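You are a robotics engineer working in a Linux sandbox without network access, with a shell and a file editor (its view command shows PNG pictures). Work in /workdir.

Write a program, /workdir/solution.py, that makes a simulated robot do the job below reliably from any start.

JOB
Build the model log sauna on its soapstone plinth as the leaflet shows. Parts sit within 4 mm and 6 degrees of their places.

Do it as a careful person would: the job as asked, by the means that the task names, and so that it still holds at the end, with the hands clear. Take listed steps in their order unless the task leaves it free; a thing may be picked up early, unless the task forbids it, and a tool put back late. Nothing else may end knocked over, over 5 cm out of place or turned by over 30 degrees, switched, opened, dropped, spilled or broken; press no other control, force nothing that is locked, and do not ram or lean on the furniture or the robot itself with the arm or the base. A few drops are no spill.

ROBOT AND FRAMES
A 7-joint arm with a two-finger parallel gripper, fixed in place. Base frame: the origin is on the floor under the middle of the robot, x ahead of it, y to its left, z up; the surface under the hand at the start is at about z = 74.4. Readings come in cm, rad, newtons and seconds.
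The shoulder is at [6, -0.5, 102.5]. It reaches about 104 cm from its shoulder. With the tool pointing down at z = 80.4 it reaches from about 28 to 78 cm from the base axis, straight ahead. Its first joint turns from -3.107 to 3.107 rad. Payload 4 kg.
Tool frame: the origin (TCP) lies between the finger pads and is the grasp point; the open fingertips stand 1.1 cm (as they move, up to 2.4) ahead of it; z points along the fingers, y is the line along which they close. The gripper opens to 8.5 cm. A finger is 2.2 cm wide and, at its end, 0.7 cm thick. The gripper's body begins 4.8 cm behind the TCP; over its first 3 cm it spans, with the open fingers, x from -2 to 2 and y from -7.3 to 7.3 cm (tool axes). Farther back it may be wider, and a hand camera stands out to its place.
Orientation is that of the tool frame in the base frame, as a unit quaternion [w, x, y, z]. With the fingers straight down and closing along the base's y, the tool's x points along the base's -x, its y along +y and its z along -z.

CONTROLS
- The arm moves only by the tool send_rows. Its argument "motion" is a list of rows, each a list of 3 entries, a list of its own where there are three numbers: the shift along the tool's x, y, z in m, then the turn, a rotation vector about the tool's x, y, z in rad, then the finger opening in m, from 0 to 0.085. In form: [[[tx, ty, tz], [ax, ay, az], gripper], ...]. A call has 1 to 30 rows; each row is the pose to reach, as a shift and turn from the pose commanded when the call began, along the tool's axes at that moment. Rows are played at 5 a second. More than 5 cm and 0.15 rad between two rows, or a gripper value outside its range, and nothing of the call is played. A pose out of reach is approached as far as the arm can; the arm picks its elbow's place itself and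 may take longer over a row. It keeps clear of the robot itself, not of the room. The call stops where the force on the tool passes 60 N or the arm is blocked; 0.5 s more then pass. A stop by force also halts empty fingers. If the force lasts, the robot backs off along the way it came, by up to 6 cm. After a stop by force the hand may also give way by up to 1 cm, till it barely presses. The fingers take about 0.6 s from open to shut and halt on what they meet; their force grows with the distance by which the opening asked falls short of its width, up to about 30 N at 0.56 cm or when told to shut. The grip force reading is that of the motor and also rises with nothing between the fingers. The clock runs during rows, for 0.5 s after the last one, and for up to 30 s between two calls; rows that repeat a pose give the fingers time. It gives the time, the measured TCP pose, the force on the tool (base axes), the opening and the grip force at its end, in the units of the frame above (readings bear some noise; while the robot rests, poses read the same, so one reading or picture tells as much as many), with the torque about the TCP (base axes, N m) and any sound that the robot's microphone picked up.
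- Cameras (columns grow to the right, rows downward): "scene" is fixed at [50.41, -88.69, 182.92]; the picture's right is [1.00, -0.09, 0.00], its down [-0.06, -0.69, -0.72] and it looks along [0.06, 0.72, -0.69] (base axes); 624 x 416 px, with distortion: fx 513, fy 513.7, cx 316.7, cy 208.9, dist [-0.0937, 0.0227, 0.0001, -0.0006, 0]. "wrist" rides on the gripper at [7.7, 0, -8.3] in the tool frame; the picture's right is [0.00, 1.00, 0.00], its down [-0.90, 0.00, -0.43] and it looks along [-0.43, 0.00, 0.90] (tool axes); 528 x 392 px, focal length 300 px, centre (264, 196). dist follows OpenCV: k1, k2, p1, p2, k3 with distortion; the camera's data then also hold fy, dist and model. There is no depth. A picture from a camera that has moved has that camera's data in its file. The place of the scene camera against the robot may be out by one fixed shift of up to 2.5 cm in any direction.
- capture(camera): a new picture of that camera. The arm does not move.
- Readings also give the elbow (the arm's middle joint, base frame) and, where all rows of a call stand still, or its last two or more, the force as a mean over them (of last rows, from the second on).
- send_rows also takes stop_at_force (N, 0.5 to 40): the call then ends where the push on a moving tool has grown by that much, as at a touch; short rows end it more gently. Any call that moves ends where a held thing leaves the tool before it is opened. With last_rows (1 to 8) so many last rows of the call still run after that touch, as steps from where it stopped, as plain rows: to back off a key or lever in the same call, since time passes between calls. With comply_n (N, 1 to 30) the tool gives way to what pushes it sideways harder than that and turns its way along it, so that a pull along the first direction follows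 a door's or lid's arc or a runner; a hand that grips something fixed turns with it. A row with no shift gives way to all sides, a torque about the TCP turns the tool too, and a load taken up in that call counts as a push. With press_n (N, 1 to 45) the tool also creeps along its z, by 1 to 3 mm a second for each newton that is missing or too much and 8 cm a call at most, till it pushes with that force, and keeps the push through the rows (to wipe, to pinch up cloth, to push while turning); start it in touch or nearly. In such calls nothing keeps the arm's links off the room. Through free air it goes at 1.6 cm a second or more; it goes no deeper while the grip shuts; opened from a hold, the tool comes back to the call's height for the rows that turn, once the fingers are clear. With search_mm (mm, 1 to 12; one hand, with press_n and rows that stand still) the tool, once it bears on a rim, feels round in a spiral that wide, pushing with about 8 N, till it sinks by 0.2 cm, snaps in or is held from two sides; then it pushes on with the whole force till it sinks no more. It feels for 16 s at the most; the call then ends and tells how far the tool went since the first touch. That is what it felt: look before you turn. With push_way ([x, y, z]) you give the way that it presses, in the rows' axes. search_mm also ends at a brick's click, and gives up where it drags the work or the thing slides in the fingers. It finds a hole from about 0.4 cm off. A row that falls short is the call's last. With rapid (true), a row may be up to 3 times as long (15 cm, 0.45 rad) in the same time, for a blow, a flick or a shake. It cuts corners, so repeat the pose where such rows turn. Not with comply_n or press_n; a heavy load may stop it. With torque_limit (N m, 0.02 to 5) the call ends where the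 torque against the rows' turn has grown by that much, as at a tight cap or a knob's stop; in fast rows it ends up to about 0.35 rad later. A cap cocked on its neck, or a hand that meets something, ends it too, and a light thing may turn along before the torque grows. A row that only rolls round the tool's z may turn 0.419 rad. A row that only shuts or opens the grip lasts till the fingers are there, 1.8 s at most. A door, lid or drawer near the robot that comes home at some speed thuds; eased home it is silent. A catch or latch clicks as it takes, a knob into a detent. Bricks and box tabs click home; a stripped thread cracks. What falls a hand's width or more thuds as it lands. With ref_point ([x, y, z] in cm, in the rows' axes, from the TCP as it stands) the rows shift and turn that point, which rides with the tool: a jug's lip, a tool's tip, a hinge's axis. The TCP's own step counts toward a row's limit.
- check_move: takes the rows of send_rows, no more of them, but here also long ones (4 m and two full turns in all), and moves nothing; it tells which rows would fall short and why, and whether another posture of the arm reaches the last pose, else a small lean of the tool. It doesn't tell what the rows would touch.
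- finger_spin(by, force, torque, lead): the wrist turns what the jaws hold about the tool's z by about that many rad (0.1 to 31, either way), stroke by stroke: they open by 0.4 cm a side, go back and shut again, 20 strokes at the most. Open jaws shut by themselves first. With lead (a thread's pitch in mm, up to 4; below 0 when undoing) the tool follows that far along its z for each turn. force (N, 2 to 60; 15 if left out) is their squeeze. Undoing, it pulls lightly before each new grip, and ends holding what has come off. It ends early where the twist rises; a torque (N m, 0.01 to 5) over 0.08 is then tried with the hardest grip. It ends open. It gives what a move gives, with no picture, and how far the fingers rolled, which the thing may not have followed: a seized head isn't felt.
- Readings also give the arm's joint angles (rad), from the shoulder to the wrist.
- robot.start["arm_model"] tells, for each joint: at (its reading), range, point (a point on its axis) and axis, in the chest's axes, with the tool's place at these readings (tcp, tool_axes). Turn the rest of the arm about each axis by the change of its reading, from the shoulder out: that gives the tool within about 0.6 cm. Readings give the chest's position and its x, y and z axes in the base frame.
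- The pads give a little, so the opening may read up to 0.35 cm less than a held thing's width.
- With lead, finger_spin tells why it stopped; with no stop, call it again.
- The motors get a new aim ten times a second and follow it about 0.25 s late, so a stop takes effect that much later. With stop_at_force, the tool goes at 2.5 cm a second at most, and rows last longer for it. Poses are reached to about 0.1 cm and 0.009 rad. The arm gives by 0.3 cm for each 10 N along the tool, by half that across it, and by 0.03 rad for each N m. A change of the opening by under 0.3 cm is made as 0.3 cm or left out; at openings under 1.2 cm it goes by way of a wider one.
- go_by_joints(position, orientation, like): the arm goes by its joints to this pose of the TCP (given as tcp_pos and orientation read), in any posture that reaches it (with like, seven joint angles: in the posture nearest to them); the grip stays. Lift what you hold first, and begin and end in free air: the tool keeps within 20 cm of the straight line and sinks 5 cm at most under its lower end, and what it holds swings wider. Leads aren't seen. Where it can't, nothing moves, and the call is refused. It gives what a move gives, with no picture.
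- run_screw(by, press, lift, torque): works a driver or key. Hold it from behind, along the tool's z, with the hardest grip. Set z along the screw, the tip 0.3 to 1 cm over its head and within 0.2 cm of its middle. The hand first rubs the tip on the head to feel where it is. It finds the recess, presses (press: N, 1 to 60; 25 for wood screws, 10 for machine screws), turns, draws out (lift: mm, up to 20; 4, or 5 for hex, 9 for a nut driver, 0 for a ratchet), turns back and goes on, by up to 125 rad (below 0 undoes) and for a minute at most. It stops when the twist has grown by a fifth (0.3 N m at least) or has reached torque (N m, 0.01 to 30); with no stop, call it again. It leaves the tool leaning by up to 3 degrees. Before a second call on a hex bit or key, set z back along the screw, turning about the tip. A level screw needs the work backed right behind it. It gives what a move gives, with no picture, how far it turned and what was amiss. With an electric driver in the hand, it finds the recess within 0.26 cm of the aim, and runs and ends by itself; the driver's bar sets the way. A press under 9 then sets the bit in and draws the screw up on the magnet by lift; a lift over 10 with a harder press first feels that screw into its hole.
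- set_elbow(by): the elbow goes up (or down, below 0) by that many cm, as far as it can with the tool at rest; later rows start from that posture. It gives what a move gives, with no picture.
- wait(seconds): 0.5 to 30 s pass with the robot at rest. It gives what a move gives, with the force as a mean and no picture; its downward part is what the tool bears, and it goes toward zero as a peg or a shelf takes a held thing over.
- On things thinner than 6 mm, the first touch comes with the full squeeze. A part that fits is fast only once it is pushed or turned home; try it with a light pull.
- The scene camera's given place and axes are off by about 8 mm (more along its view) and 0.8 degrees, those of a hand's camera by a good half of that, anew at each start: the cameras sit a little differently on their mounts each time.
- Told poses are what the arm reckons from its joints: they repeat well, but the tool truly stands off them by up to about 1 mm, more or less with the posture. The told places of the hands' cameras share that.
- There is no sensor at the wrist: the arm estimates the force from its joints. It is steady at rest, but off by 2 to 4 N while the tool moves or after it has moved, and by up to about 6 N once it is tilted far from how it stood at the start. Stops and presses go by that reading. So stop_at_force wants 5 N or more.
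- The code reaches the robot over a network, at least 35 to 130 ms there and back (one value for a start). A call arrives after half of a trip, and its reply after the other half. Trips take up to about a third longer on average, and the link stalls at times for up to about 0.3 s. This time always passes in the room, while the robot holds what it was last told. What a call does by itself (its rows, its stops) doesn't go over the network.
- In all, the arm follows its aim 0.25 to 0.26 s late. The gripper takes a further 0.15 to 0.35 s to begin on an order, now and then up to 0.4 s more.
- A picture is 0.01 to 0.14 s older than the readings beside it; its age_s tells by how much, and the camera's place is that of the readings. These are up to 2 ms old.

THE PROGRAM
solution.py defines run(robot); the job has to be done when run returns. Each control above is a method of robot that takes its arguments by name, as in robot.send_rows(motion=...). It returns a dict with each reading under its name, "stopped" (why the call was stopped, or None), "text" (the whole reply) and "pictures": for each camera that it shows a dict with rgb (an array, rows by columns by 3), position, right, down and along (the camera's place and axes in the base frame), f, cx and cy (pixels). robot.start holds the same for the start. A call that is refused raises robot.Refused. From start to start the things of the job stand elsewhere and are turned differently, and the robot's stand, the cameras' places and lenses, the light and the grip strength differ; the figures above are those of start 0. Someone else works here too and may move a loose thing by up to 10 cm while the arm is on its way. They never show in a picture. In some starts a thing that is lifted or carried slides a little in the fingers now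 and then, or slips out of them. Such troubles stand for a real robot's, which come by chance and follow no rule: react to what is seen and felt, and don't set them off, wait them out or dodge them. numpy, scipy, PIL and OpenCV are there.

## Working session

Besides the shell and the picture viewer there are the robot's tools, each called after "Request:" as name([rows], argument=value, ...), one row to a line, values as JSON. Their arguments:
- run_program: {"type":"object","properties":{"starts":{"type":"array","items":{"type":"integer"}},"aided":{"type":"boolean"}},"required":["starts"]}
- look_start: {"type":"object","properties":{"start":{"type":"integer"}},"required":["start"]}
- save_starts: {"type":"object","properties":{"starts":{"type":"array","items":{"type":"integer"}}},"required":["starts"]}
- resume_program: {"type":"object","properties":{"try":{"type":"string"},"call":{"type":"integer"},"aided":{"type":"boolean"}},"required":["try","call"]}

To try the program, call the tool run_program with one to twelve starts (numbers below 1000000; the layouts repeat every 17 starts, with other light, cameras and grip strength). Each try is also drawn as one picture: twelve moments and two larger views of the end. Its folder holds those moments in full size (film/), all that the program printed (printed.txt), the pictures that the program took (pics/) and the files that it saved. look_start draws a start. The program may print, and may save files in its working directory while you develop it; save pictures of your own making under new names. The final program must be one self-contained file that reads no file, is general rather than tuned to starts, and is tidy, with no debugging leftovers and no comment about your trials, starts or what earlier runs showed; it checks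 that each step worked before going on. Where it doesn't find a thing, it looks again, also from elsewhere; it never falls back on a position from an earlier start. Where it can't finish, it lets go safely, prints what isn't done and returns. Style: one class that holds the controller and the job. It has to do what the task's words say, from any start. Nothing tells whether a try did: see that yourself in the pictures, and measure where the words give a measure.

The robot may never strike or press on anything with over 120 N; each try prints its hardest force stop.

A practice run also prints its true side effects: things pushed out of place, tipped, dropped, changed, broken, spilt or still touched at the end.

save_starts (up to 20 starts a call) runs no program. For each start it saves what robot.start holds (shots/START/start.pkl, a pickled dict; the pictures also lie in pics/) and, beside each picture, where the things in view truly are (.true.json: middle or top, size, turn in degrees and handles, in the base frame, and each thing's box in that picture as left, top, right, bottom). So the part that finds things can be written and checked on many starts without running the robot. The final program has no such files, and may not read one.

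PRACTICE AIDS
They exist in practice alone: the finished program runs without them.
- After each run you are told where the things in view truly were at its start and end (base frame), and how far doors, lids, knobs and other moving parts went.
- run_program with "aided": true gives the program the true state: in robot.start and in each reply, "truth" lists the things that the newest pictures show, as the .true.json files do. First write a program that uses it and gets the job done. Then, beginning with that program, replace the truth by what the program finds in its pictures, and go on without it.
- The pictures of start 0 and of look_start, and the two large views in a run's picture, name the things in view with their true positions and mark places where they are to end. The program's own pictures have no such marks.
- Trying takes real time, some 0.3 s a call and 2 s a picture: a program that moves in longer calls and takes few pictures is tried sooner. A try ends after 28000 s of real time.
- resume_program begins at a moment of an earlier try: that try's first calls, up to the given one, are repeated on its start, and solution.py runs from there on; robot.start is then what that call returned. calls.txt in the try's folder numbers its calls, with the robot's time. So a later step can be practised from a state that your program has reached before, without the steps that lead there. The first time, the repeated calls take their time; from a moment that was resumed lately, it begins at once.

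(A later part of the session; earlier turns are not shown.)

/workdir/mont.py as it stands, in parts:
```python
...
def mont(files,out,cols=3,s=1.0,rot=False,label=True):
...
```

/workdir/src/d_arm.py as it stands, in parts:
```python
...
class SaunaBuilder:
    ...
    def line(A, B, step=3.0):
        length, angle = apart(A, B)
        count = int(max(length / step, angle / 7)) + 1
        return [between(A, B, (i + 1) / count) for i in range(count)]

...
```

```bash
cd /workdir && cat geofit.py && cat tools.py mont.py && cat solution.py | tail -80
```

```text
import pickle,sys,json,os
exec(open('src/a_core.py').read())
from mont import mont
np.set_printoptions(precision=3,suppress=True,linewidth=200)
MOUNT=pose((7.70,0,-8.28),np.array([[0,1,0],[-0.9027,0,-0.4303],[-0.4303,0,0.9027]]).T)
def tip(g): return 1.1+5.715*(np.sqrt(1-(g/11.43-0.103)**2)-0.768)
def bar(x0,x1,w,z0,z1,c,cz,e0,e1,bottom=True):
    v=[box((x0,x1),w,(z0+(cz if bottom else 0),z1-cz)),box((x0+e0,x1-e1),w-c,(z1,))]
    if bottom: v.append(box((x0+e0,x1-e1),w-c,(z0,)))
    return np.vstack(v)
def logp(D,x0,x1,ns,z0=0,half=False):
    H=D['H'];w=D['w'];n=D['nw'];out=[];a=x0;e=D['e0']
    if half: lo,hi=z0,z0+D['sill']
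    else: lo,hi=0,H
    for c in ns:
        out+=[bar(a,c-n,w,lo,hi,D['c'],D['cz'],e,D['e'],not half),box((c-n,c+n),w,(lo+(0 if half else D['nd']),hi-D['nd']))]; a=c+n;e=D['e']
    return out+[bar(a,x1,w,lo,hi,D['c'],D['cz'],e,D['e0'],not half)]
def ring(o,i,z): return [box(o,(i,o),z),box(o,(-o,-i),z),box((i,o),i,z),box((-o,-i),i,z)]
def build(kind,D,gap=0):
    if kind=='short': return logp(D,-D['Ls'],D['Ls'],[-D['Y'],D['Y']])
    if kind=='long': return logp(D,-D['Ll'],D['Ll'],[-D['X'],D['X']])
    if kind=='stub': return logp(D,-D['Lb'],D['Lb'],[D['bn']])
    if kind=='plinth':
        f=D['floor'];Y=np.array([0,D['Y'],0])
        return [box(D['px'],(D['py0'],D['py1']),(0,f))]+[v+Y for v in logp(D,-D['Ll'],D['Ll'],[-D['X'],D['X']],f,1)]+[v-Y for v in logp(D,-D['Ll'],-D['gap'],[-D['X']],f,1)+logp(D,D['gap'],D['Ll'],[D['X']],f,1)]+[v+[D['sx'],D['sy'],0] for v in ring(D['ro'],D['ri'],(f,f+D['rh']))]+[box(D['tx'],(D['ty0'],D['ty1']),(f,f+D['th']))]
    if kind=='stove': return [box(D['vx'],D['vy'],(0,D['vh']))]
    if kind=='chim': return [box(D['cw'],D['cw'],(0,D['ch'])),box(D['cc'],D['cc'],(D['ch'],D['ct']))]
    if kind=='door':
        o=[box(D['d0'],D['dl'],(0,D['dh']))]
        for s in(1,-1):
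            o.append(box((D['d0'],D['d1']),D['di'],(0,D['dh']))*[s,1,1])
            for t in(1,-1): o.append(np.vstack([box((D['d0'],D['d2']),(D['di'],D['do']),(D['dc'],D['dt']-D['dc'])),box((D['d0'],D['d2']),(D['dk'],D['do']),(0,D['dt']))])*[s,t,1])
        return o
    if kind=='gable':
        w=D['w'];L=D['Lg'];nd=D['gnd'];n=D['nw'];Y=D['Y']
        o=[np.vstack([box(L,w,(nd,D['ge'])),box((0,),w,(D['gh'],))])]
        for a,b,e0,e1 in((-L,-Y-n,D['e0'],D['e']),(-Y+n,Y-n,D['e'],D['e']),(Y+n,L,D['e'],D['e0'])):
            o.append(np.vstack([box((a,b),w,(D['cz'],nd)),box((a+e0,b-e1),w-D['c'],(0,))]))
        return o
    if kind=='roof':
        a=np.radians(D['ra']);u=np.array([0,np.sin(a),np.cos(a)])*D['rt'];o=[]
        low=np.vstack([box(D['rl'],(D['rw'],),(0,)),box(D['rl'],(0,),(D['rw']*np.tan(a),))])
        for s in(1,-1): o.append(np.vstack([low,low+u])*[1,s,1])
        z=D['rw']*np.tan(a)
        o.append(box(D['bl'],D['bw'],(z+0.05,D['bh'])))
        o.append(box(D['ko'],D['ko'],(z-0.7,D['kf'])))
        return o+ring(D['ko'],D['ki'],(D['kf'],D['kh']))
    if kind=='fingers':
        t=tip(gap)+D['ft']+D['ft2']*(tip(gap)-1.1)
        return [box(D['fw'],(gap/2+D['fg'],gap/2+D['fg']+D['fk']),(t-D['fl'],t))*[1,s,1] for s in(1,-1)]
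def hand(gap):
    t=tip(gap);g=gap/2;o=[]
    for s in(1,-1):
        o.append(np.vstack([box(1.2,(g-.1,g+.85),(t+.15,)),box(1.2,(g-.1,g+1.6),(t-.9,t-3.8))])*[1,s,1])
        o.append(np.vstack([box(1.6,(g-.1,g+2.4),(t-3.2,)),box(2.1,(g-.1,g+5.5),(t-4.2,)),box(2.1,(0,7.5),(-7,))])*[1,s,1])
    return face_planes(o)
D=dict(H=2.5,w=.9,nw=1.05,nd=.65,c=.3,cz=.3,e=.15,e0=.05,sill=1.25,Ls=7,Ll=9.5,Lb=3.6,bn=1.1,X=7,Y=4.5,floor=1.4,px=10.8,py0=-8.3,py1=8.2,gap=2.3,sx=2.6,sy=.7,ro=1.9,ri=1.55,rh=.4,tx=1.8,ty0=-8,ty1=-6.2,th=.3,
 vx=1.3,vy=1.3,vh=3,cw=1,ch=3.4,cc=1.2,ct=3.8,d0=1.6,d1=2.1,d2=2.9,dl=.5,dh=6.1,di=1.0,do=1.3,dk=1.15,dc=.4,dt=6.4,Lg=7,gnd=.65,ge=1.7,gh=5.9,ra=31,rt=.4,rl=9.7,rw=7.5,bl=9.7,bw=.6,bh=6.3,ko=1.5,ki=1.2,kf=6.4,kh=7.6,ft=0,ft2=0,fw=1.1,fg=0,fk=.7,fl=3.75,f=299.5,k1=0,cx=0,cy=0,table=74.8,bias=0)
for i in range(6): D['m%d'%i]=0
def setobj(n,x,y,a): D[n+'.x']=x;D[n+'.y']=y;D[n+'.a']=a
def mkview(l):
    p=l['pic'];T=pose(p['position'],np.array([p['right'],p['down'],p['along']]).T)
    return SimpleNamespace(cam=T,tool=T@inv(MOUNT),gap=l['last']['finger_gap'],rgb=p['rgb'],img=cv2.GaussianBlur(np.sqrt(p['rgb'].astype(np.float32))*16,(0,0),.6))
def cam(v,D): return v.cam@pose([D['m0'],D['m1'],D['m2']],np.radians([D['m3'],D['m4'],D['m5']]))
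def opose(n,D,v): return v.tool if n=='fingers' else pose((D[n+'.x'],D[n+'.y'],D['table']))@spin('z',D[n+'.a'])
def prj(c,D):
    n=c[:,:2]/c[:,2:]; n=n*(1+D['k1']*(n**2).sum(1,keepdims=True)); return n*D['f']+[263.5+D['cx'],195.5+D['cy']]
kd=lambda n:n.rstrip('0123456789')
def pts(n,D,v,E,cache):
    key=(kd(n),v.gap if n=='fingers' else 0)
    if key not in cache:
        P=build(kd(n),D,v.gap); cache[key]=(np.vstack(P),np.cumsum([0]+[len(p) for p in P]))
    V,o=cache[key];b=o[E[:,12].astype(int)];s=E[:,15:]
    return prj(apply(inv(cam(v,D))@opose(n,D,v),V[b+E[:,13].astype(int)]*(1-s)+V[b+E[:,14].astype(int)]*s),D)
def vis(n,v,objs,S):
    if n=='fingers':
        P=build(n,D,v.gap);pl=face_planes(P);E=edge_samples(P,pl,.12)
        E=E[(np.abs(E[:,1])<v.gap/2+.5)|(E[:,0]>.9)]
    else: pl,E=S[kd(n)]
    C=cam(v,D);T=opose(n,D,v);c=apply(inv(C)@T,E[:,:3]);uv=prj(c,D)
    ok=(c[:,2]>3)&(c[:,2]<45)&(uv[:,0]>8)&(uv[:,0]<520)&(uv[:,1]>8)&(uv[:,1]<384)
    E=E[ok]
    if len(E)==0: return None
    W=apply(T,E[:,:3]);ok=np.ones(len(E),bool)
    occ=[(pl,T)] if n=='fingers' else [(S[kd(o)][0],opose(o,D,v)) for o in objs if o!='fingers']+[(hand(v.gap),v.tool)]
    for p,O in occ:
        q=p.copy();q[...,3]+=0.004
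        ok&=ray_entries(q,apply(inv(O),C[:3,3]),apply(inv(O),W)).min(1)>0.999
    E=E[ok]
    if len(E)<5: return None
    M=inv(C)@T;uv=prj(apply(M,E[:,:3]),D);t=prj(apply(M,E[:,:3]+E[:,3:6]*.05),D)-uv;t/=np.linalg.norm(t,axis=1)[:,None]
    return E,uv,t
def search(v,uv,t,k):
    nv=t[:,::-1]*[1,-1];s=np.arange(-k-1,k+1.01,.5)
    g=uv[:,None,None]+nv[:,None,None]*s[None,:,None,None]+t[:,None,None]*np.array([-1.3,0,1.3])[None,None,:,None]
    g=g.reshape(len(uv),-1,2).astype(np.float32)
    I=cv2.remap(v.img,g[...,0],g[...,1],cv2.INTER_CUBIC,borderMode=cv2.BORDER_REPLICATE).reshape(len(uv),len(s),3,3).mean(2)
    dI=I[:,2:]-I[:,:-2];G=np.linalg.norm(dI,axis=2);a,b,c=G[:,:-2],G[:,1:-1],G[:,2:];s=s[2:-2]
    sc=np.where((b>=a)&(b>c),np.minimum(b,25)*np.exp(-.5*(s/(k*.7))**2),0);j=sc.argmax(1);i=np.arange(len(uv))
    a,b,c=a[i,j],b[i,j],c[i,j]
    off=s[j]+.25*(a-c)/np.minimum(a-2*b+c,-1e-6)
    w=np.clip((b-3)/12,0,1)*(sc[i,j]>0)
    return nv,np.where(w>0,off,0),w,np.sign(dI[i,j+1].sum(1))
def shapes(objs):
    S={}
    for k in set(map(kd,objs))-{'fingers'}:
        P=build(k,D);pl=face_planes(P);S[k]=(pl,edge_samples(P,pl))
    return S
def fit(V,names,objs,free,ks,prior=0.3,verbose=True):
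    for k in ks:
        S=shapes(objs);obs=[]
        for vi,v in enumerate(V):
            for n in names:
                r=vis(n,v,objs,S)
                if r is None: continue
                E,uv,t=r;nv,off,w,sg=search(v,uv,t,k)
                if n=='fingers' and v.gap>8: w=w*.1
                obs.append((n,v,E,nv,(uv*nv).sum(1)+off,w,sg,vi))
        def res(D):
            c={};return np.concatenate([(pts(n,D,v,E,c)*nv).sum(1)-d+sg*D['bias'] for n,v,E,nv,d,w,sg,_ in obs])
        w0=np.concatenate([o[5] for o in obs]);r=res(D)
        J=np.stack([(res({**D,p:D[p]+1e-3})-r)/1e-3 for p in free],1);x=np.zeros(len(free))
        for it in range(12):
            e=r+J@x;w=w0/(1+(e/max(.3,k*.5*.75**it))**2)
            A=J.T@(J*w[:,None])+np.eye(len(free))*prior;x=-np.linalg.solve(A,J.T@(w*r))
        for p,d in zip(free,x): D[p]+=float(d)
    if verbose:
        print(names,'med',np.median(np.abs(e[w0>.5])).round(3),' '.join('%s=%.3f'%(p,D[p]) for p in free))
    return obs
def draw(v,objs,focus=None,size=620,pad=15):
    S=shapes(objs);U={n:vis(n,v,objs,S) for n in objs}
    x0,y0,x1,y1=0,0,528,392
    if focus and U[focus] is not None:
        uv=U[focus][1];x0,y0=np.maximum(uv.min(0)-pad,0).astype(int);x1,y1=(uv.max(0)+pad).astype(int)
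    a=v.rgb[y0:y1,x0:x1,::-1];s=min(size/a.shape[1],size*.75/a.shape[0]);a=cv2.resize(a,None,fx=s,fy=s,interpolation=cv2.INTER_CUBIC)
    for n in objs:
        if U[n] is not None:
            for p in U[n][1]: cv2.circle(a,tuple(np.round(((p-[x0,y0]+.5)*s-.5)*8).astype(int)),7,(255,0,255) if n!='fingers' else (0,255,255),-1,cv2.LINE_AA,3)
    return a
L=pickle.load(open('runs/005_start30/log.pkl','rb'));V=[mkview(l) for l in L[:40]]
xya=lambda n:[n+'.x',n+'.y',n+'.a'];M=['m%d'%i for i in range(6)]
def save(): json.dump(D,open('dims.json','w'))
def load(): D.update(json.load(open('dims.json')))
import numpy as np, cv2, json, pickle
def loadpic(path):
    d=json.load(open(path.replace('.png','.json')))
    for k in ('position','right','down','along'): d[k]=np.array(d[k],float)
    d['rgb']=cv2.imread(path)[:,:,::-1].copy()
    return d
def ray(p,uv):
    uv=np.atleast_2d(np.array(uv,float))
    K=np.array([[p['f'],0,p['cx']],[0,p.get('fy',p['f']),p['cy']],[0,0,1]])
    n=cv2.undistortPoints(uv.reshape(-1,1,2),K,np.array(p.get('dist',[0]*5),float)).reshape(-1,2)
    return n[:,:1]*p['right']+n[:,1:]*p['down']+p['along']
def onz(p,uv,z):
    r=ray(p,uv); return p['position']+r*((z-p['position'][2])/r[:,2:])
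def proj(p,X):
    X=np.atleast_2d(np.array(X,float))-p['position']
    c=np.stack([X@p['right'],X@p['down'],X@p['along']],1)
    K=np.array([[p['f'],0,p['cx']],[0,p.get('fy',p['f']),p['cy']],[0,0,1]])
    return cv2.projectPoints(c,np.zeros(3),np.zeros(3),K,np.array(p.get('dist',[0]*5),float))[0].reshape(-1,2)
import sys,cv2,numpy as np
def mont(files,out,cols=3,s=1.0,rot=False,label=True):
    ims=[]
    for f in files:
        a=cv2.imread(f) if isinstance(f,str) else f
        if rot: a=a[::-1,::-1].copy()
        if s!=1: a=cv2.resize(a,None,fx=s,fy=s,interpolation=cv2.INTER_CUBIC if s>1 else cv2.INTER_AREA)
        if label and isinstance(f,str): cv2.putText(a,f.split('/')[-1][:8],(3,14),0,0.5,(255,255,0),1)
        ims.append(a)
    h=max(i.shape[0] for i in ims);w=max(i.shape[1] for i in ims)
    ims=[cv2.copyMakeBorder(i,0,h-i.shape[0],0,w-i.shape[1],0) for i in ims]
    while len(ims)%cols: ims.append(ims[0]*0)
    cv2.imwrite(out,np.vstack([np.hstack(ims[i:i+cols]) for i in range(0,len(ims),cols)]))
if __name__=='__main__':
    d,cols,s,rot=sys.argv[1],int(sys.argv[2]),float(sys.argv[3]),int(sys.argv[4])
    mont([f'{d}/pics/{int(n):03d}_wrist.png' for n in sys.argv[5:]],'v/m.png',cols,s,rot)
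    def line(A, B, step=3.0):
        length, angle = apart(A, B)
        count = int(max(length / step, angle / 7)) + 1
        return [between(A, B, (i + 1) / count) for i in range(count)]

    def swing(self, A, B):
        """Poses from A to B round the robot's axis, the hand rolling the way that its last joint allows."""
        def parameters(T):
            w = self.wrist(T)
            base = np.arctan2(w[1], w[0])
            R = pose(turn=(0, 0, -base)) @ T
            tilt = np.cross((0, 0, -1), R[:3, 2])
            tilt *= np.arccos(np.clip(-R[2, 2], -1, 1)) / max(np.linalg.norm(tilt), 1e-9)
            return np.array([base, np.hypot(w[0], w[1]), T[2, 3], *tilt[:2], heading(pose(turn=-tilt) @ R)])

        def tool(base, out, z, tilt_x, tilt_y, roll):
            T = pose(turn=(0, 0, base)) @ pose((out, 0, 0), (tilt_x, tilt_y, 0)) @ spin("z", roll) @ spin("x", 180)
            T[:3, 3] = *(self.shoulder + T[:3, 3] + T[:3, 2] * self.hand_length)[:2], z
            return self.drawn_in(T)

        a, b = parameters(A), parameters(B)
        rough = [tool(*v) for v in np.linspace(a, b, 9)]
        length, angle = 8 * np.max([apart(p, q) for p, q in zip(rough, rough[1:])], axis=0)
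        time = np.linspace(0, 1, int(max(length / 3.2, angle / 5.8)) + 3)[1:-1]
        return [tool(*(a + (b - a) * s)) for s in time - 0.06 * np.sin(2 * np.pi * time)] + [B]

    def play(self, path, **options):
        """Sends the tool through these poses. False where the robot stopped it on the way."""
        for first in range(0, len(path), 30):
            back = inv(self.tool)
            rows = [[(T[:3, 3] / 100).tolist(), rotvec(T).tolist(), self.grip / 100]
                    for T in (back @ T for T in path[first:first + 30])]
            self.note(self.robot.send_rows(motion=rows, **options))
            if self.reply["stopped"]:
                return False
        return True

    def move(self, T, step=3.0, **options):
        return self.play(self.line(self.tool, T, step), **options)

        self.grip = float(np.clip(opening, 0, 8.5))
        self.play([self.tool] * 2)

    def jump(self, T):
        """Goes by the joints, which also puts the elbow back on top."""
        x, y, z, w = Rotation.from_matrix(T[:3, :3]).as_quat().tolist()
        self.note(self.robot.go_by_joints(position=T[:3, 3].tolist(), orientation=[w, x, y, z],
                                          like=self.joints_for(T, 0.05).tolist()))

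    @staticmethod
    def aimed(target, side, lean, way):
        """Tool pose whose camera, on that side (degrees) of the hand, faces the target from so far."""
        T = spin("z", side) @ spin("x", 180) @ spin("y", lean)
        T[:3, 3] = np.asarray(target) - apply(T @ MOUNT, (0, 0, way))
        return T

import pickle
def run(robot):
    b=SaunaBuilder(robot); log=[]
    def snap(name):
        c=robot.capture(camera='wrist'); log.append(dict(name=name,pic=c['pictures']['wrist'],gap=b.gap))
    def go(T):
        q=b.joints_for(T)
        if q is None: print('unreachable'); return False
        P=b.swing(b.tool,T)
        if all(b.joints_for(X,0.05) is not None for X in P) and np.abs(b.joints_for(P[0],0.05)-b.reply['joint angles']).max()<0.6: b.play(P+[T]); k='rows'
        else: b.jump(T); k='jump'

        return True
    pl=[t for t in robot.start['truth'] if 'plinth' in t['name']][0]['centre']; a0=b.bearing(pl)
    b.move(pose((*b.tool[:2,3],105),b.tool[:3,:3]))
    for r,angs in ((47,np.linspace(-48,56,5)),(76,np.linspace(54,-50,7))):
        for a in angs:
            a+=0.5*(a0+38)
            t=b.shoulder+r*np.array([np.cos(np.radians(a)),np.sin(np.radians(a)),0]); t[2]=b.table
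            if go(b.aimed(t,a,22,41)): snap('survey')
    for s,l,d in ((0,25,27),(75,0,24),(150,-10,25),(-75,-10,25),(-150,5,24)):
        if go(b.aimed((pl[0],pl[1],76),a0+s,l,d)): snap('cal')
    pickle.dump((log,robot.start),open('log.pkl','wb'))
```

View /workdir/start0/pics/000_scene.png

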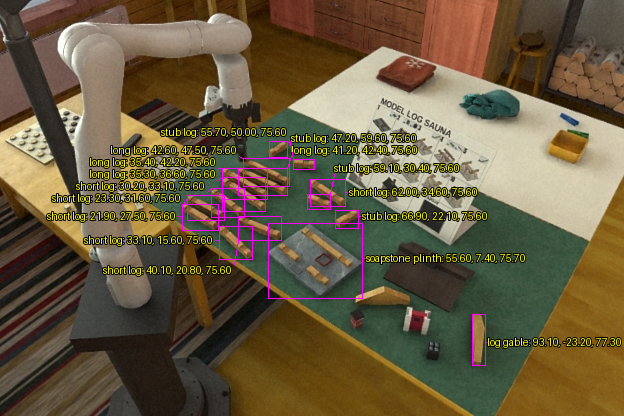

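```bash
cd /workdir && ls runs runs/006_start102 runs/006_start102/pics && python3 mont.py runs/006_start102 4 0.75 0 1 2 3 4 5 6 7 8 9 10 11 12 13 14 15 16
```

```text
runs:
002_start4
003_start4
005_start30
006_start102
006_start103
006_start104
006_start105
006_start106
006_start107
006_start108
006_start109
006_start110
007_start111
007_start112
007_start113
007_start114
007_start115
007_start116
007_start117
007_start118

runs/006_start102:
calls.txt
film
film.png
log.pkl
pics
printed.txt
solution.py

runs/006_start102/pics:
000_scene.json
000_scene.png
000_wrist.json
000_wrist.png
005_wrist.json
005_wrist.png
008_wrist.json
008_wrist.png
010_wrist.json
010_wrist.png
012_wrist.json
012_wrist.png
015_wrist.json
015_wrist.png
018_wrist.json
018_wrist.png
020_wrist.json
020_wrist.png
023_wrist.json
023_wrist.png
025_wrist.json
025_wrist.png
028_wrist.json
028_wrist.png
030_wrist.json
030_wrist.png
033_wrist.json
033_wrist.png
035_wrist.json
035_wrist.png
038_wrist.json
038_wrist.png
040_wrist.json
040_wrist.png
044_wrist.json
044_wrist.png
047_wrist.json
047_wrist.png[ WARN:0@0.006] global loadsave.cpp:275 findDecoder imread_('runs/006_start102/pics/001_wrist.png'): can't open/read file: check file path/integrity
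Traceback (most recent call last):
  File "/workdir/mont.py", line 16, in <module>
    mont([f'{d}/pics/{int(n):03d}_wrist.png' for n in sys.argv[5:]],'v/m.png',cols,s,rot)
    ~~~~^^^^^^^^^^^^^^^^^^^^^^^^^^^^^^^^^^^^^^^^^^^^^^^^^^^^^^^^^^^^^^^^^^^^^^^^^^^^^^^^^
  File "/workdir/mont.py", line 7, in mont
    if s!=1: a=cv2.resize(a,None,fx=s,fy=s,interpolation=cv2.INTER_CUBIC if s>1 else cv2.INTER_AREA)
               ~~~~~~~~~~^^^^^^^^^^^^^^^^^^^^^^^^^^^^^^^^^^^^^^^^^^^^^^^^^^^^^^^^^^^^^^^^^^^^^^^^^^^
cv2.error: OpenCV(4.12.0) /io/opencv/modules/imgproc/src/resize.cpp:4208: error: (-215:Assertion failed) !ssize.empty() in function 'resize'
```

View /workdir/v/m.png

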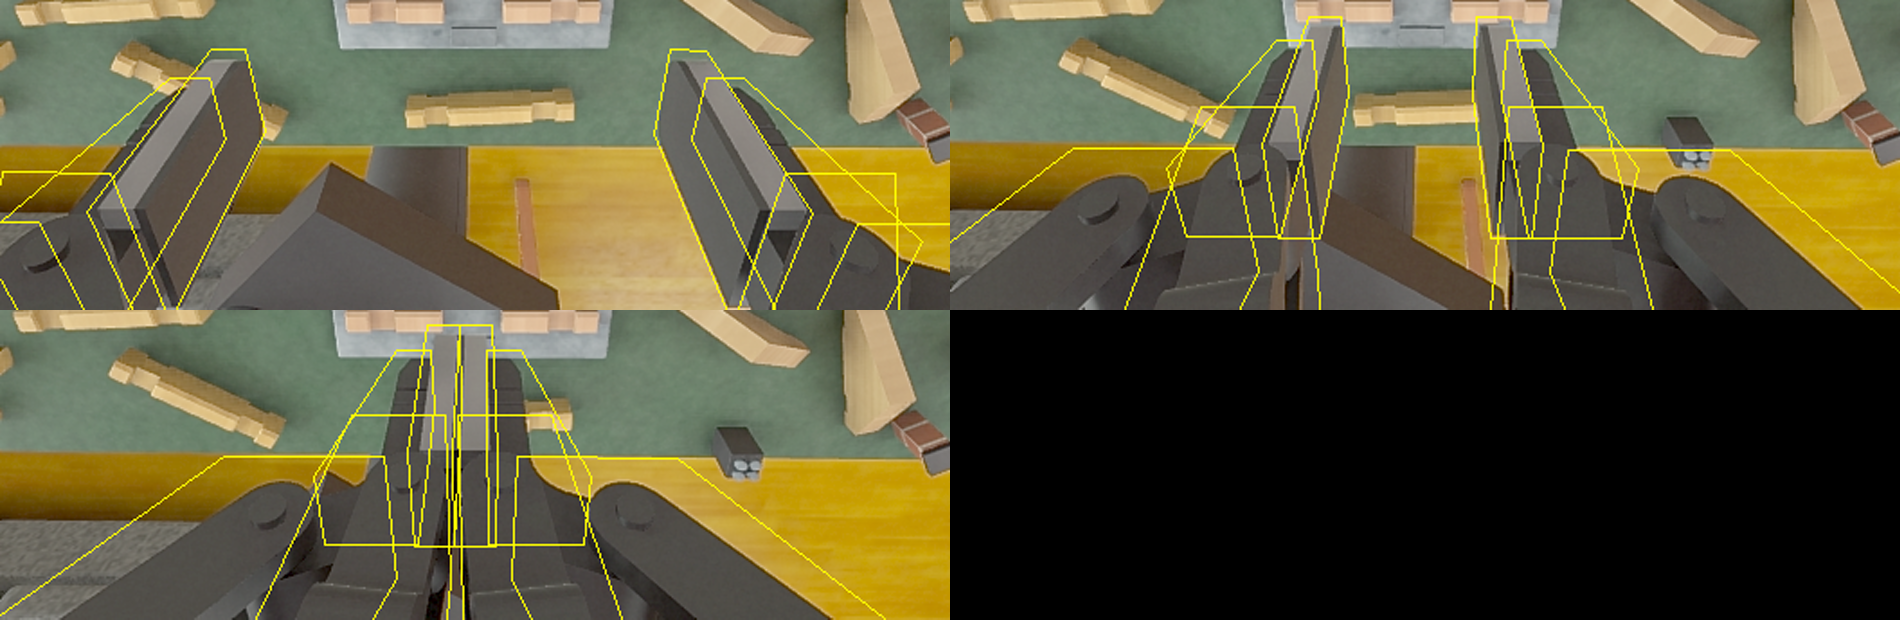

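```bash
cd /workdir && cat > sv.py <<'E'
import pickle,sys,glob
from mont import mont
def load(s): return pickle.load(open(glob.glob(f'runs/00[67]_start{s}/log.pkl')[0],'rb'))
if __name__=='__main__':
    L,S=load(sys.argv[1])
    mont([l['pic']['rgb'][:,:,::-1] for l in L[:16]],'v/m.png',4,0.85)
E
python3 sv.py 102
```

```text
(no output)
```

View /workdir/v/m.png

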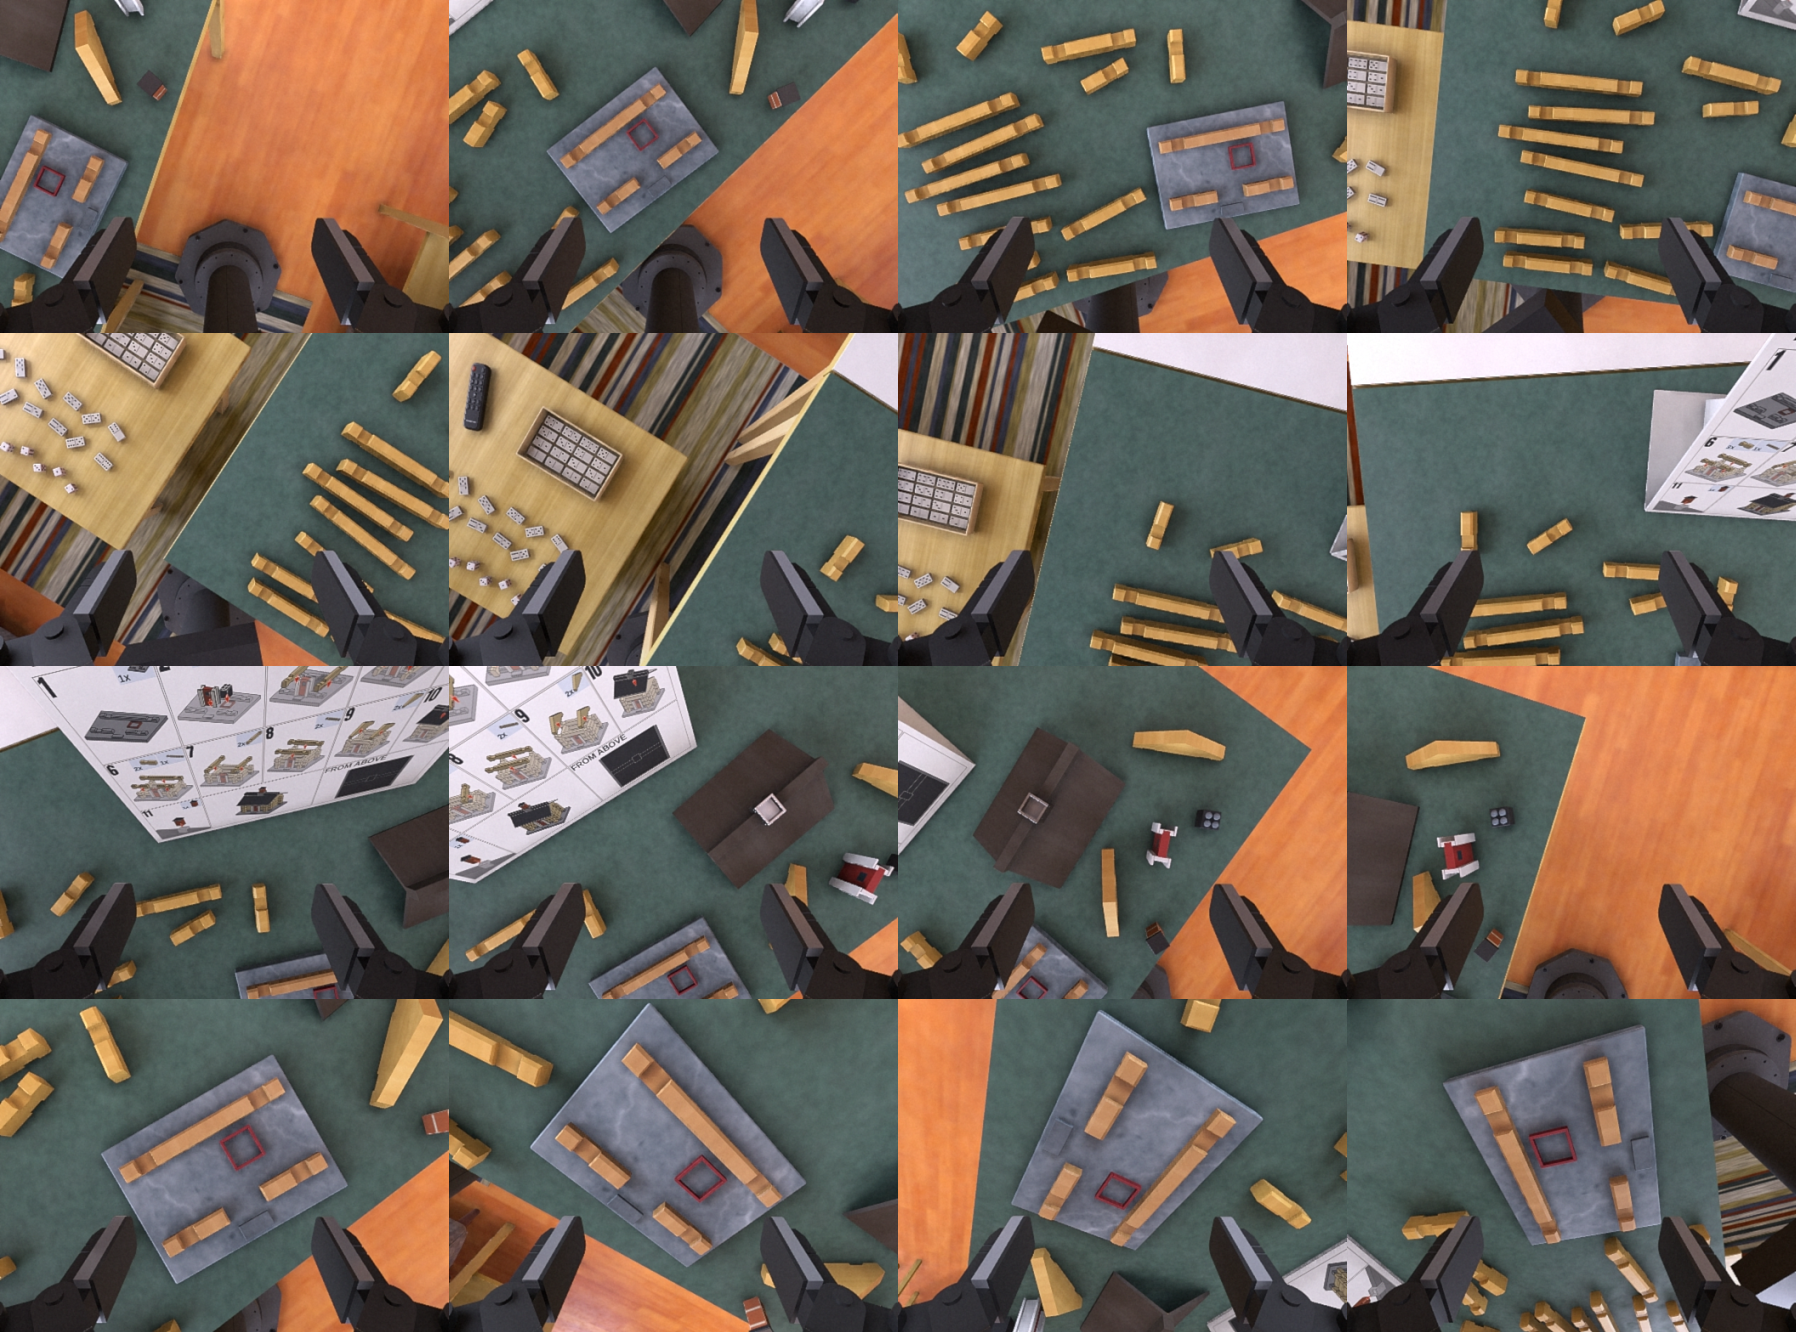

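```bash
cd /workdir && cat > t_col.py <<'E'
import numpy as np,cv2
from sv import load
from mont import mont
ims=[];hs=[]
for s in range(102,119):
    L,S=load(s)
    P=[l for l in L if l['name']=='cal'][0]['pic']['rgb']
    ims.append(P[:,:,::-1])
    X=np.vstack([cv2.GaussianBlur(l['pic']['rgb'].astype(np.float32),(0,0),1)[:250:2,::2].reshape(-1,3) for l in L[2:3]+L[8:10]+L[12:]])
    c=np.log(X+8);a=c[:,0]-c[:,1];b=c[:,2]-c[:,1]
    H=np.histogram2d(b,a,bins=(130,176),range=((-1.3,.65),(-1,1.64)))[0]
    h=cv2.applyColorMap((np.log1p(H)/np.log1p(H.max())*255).astype(np.uint8),cv2.COLORMAP_JET);h=cv2.resize(h,(352,260),interpolation=0)
    cv2.line(h,(133,0),(133,260),(255,255,255));cv2.line(h,(0,173),(352,173),(255,255,255))
    ims[-1]=np.vstack([cv2.resize(ims[-1],(352,260),interpolation=cv2.INTER_AREA),h])
mont(ims,'v/m.png',6,0.85)
E
python3 t_col.py
```

```text
(no output)
```

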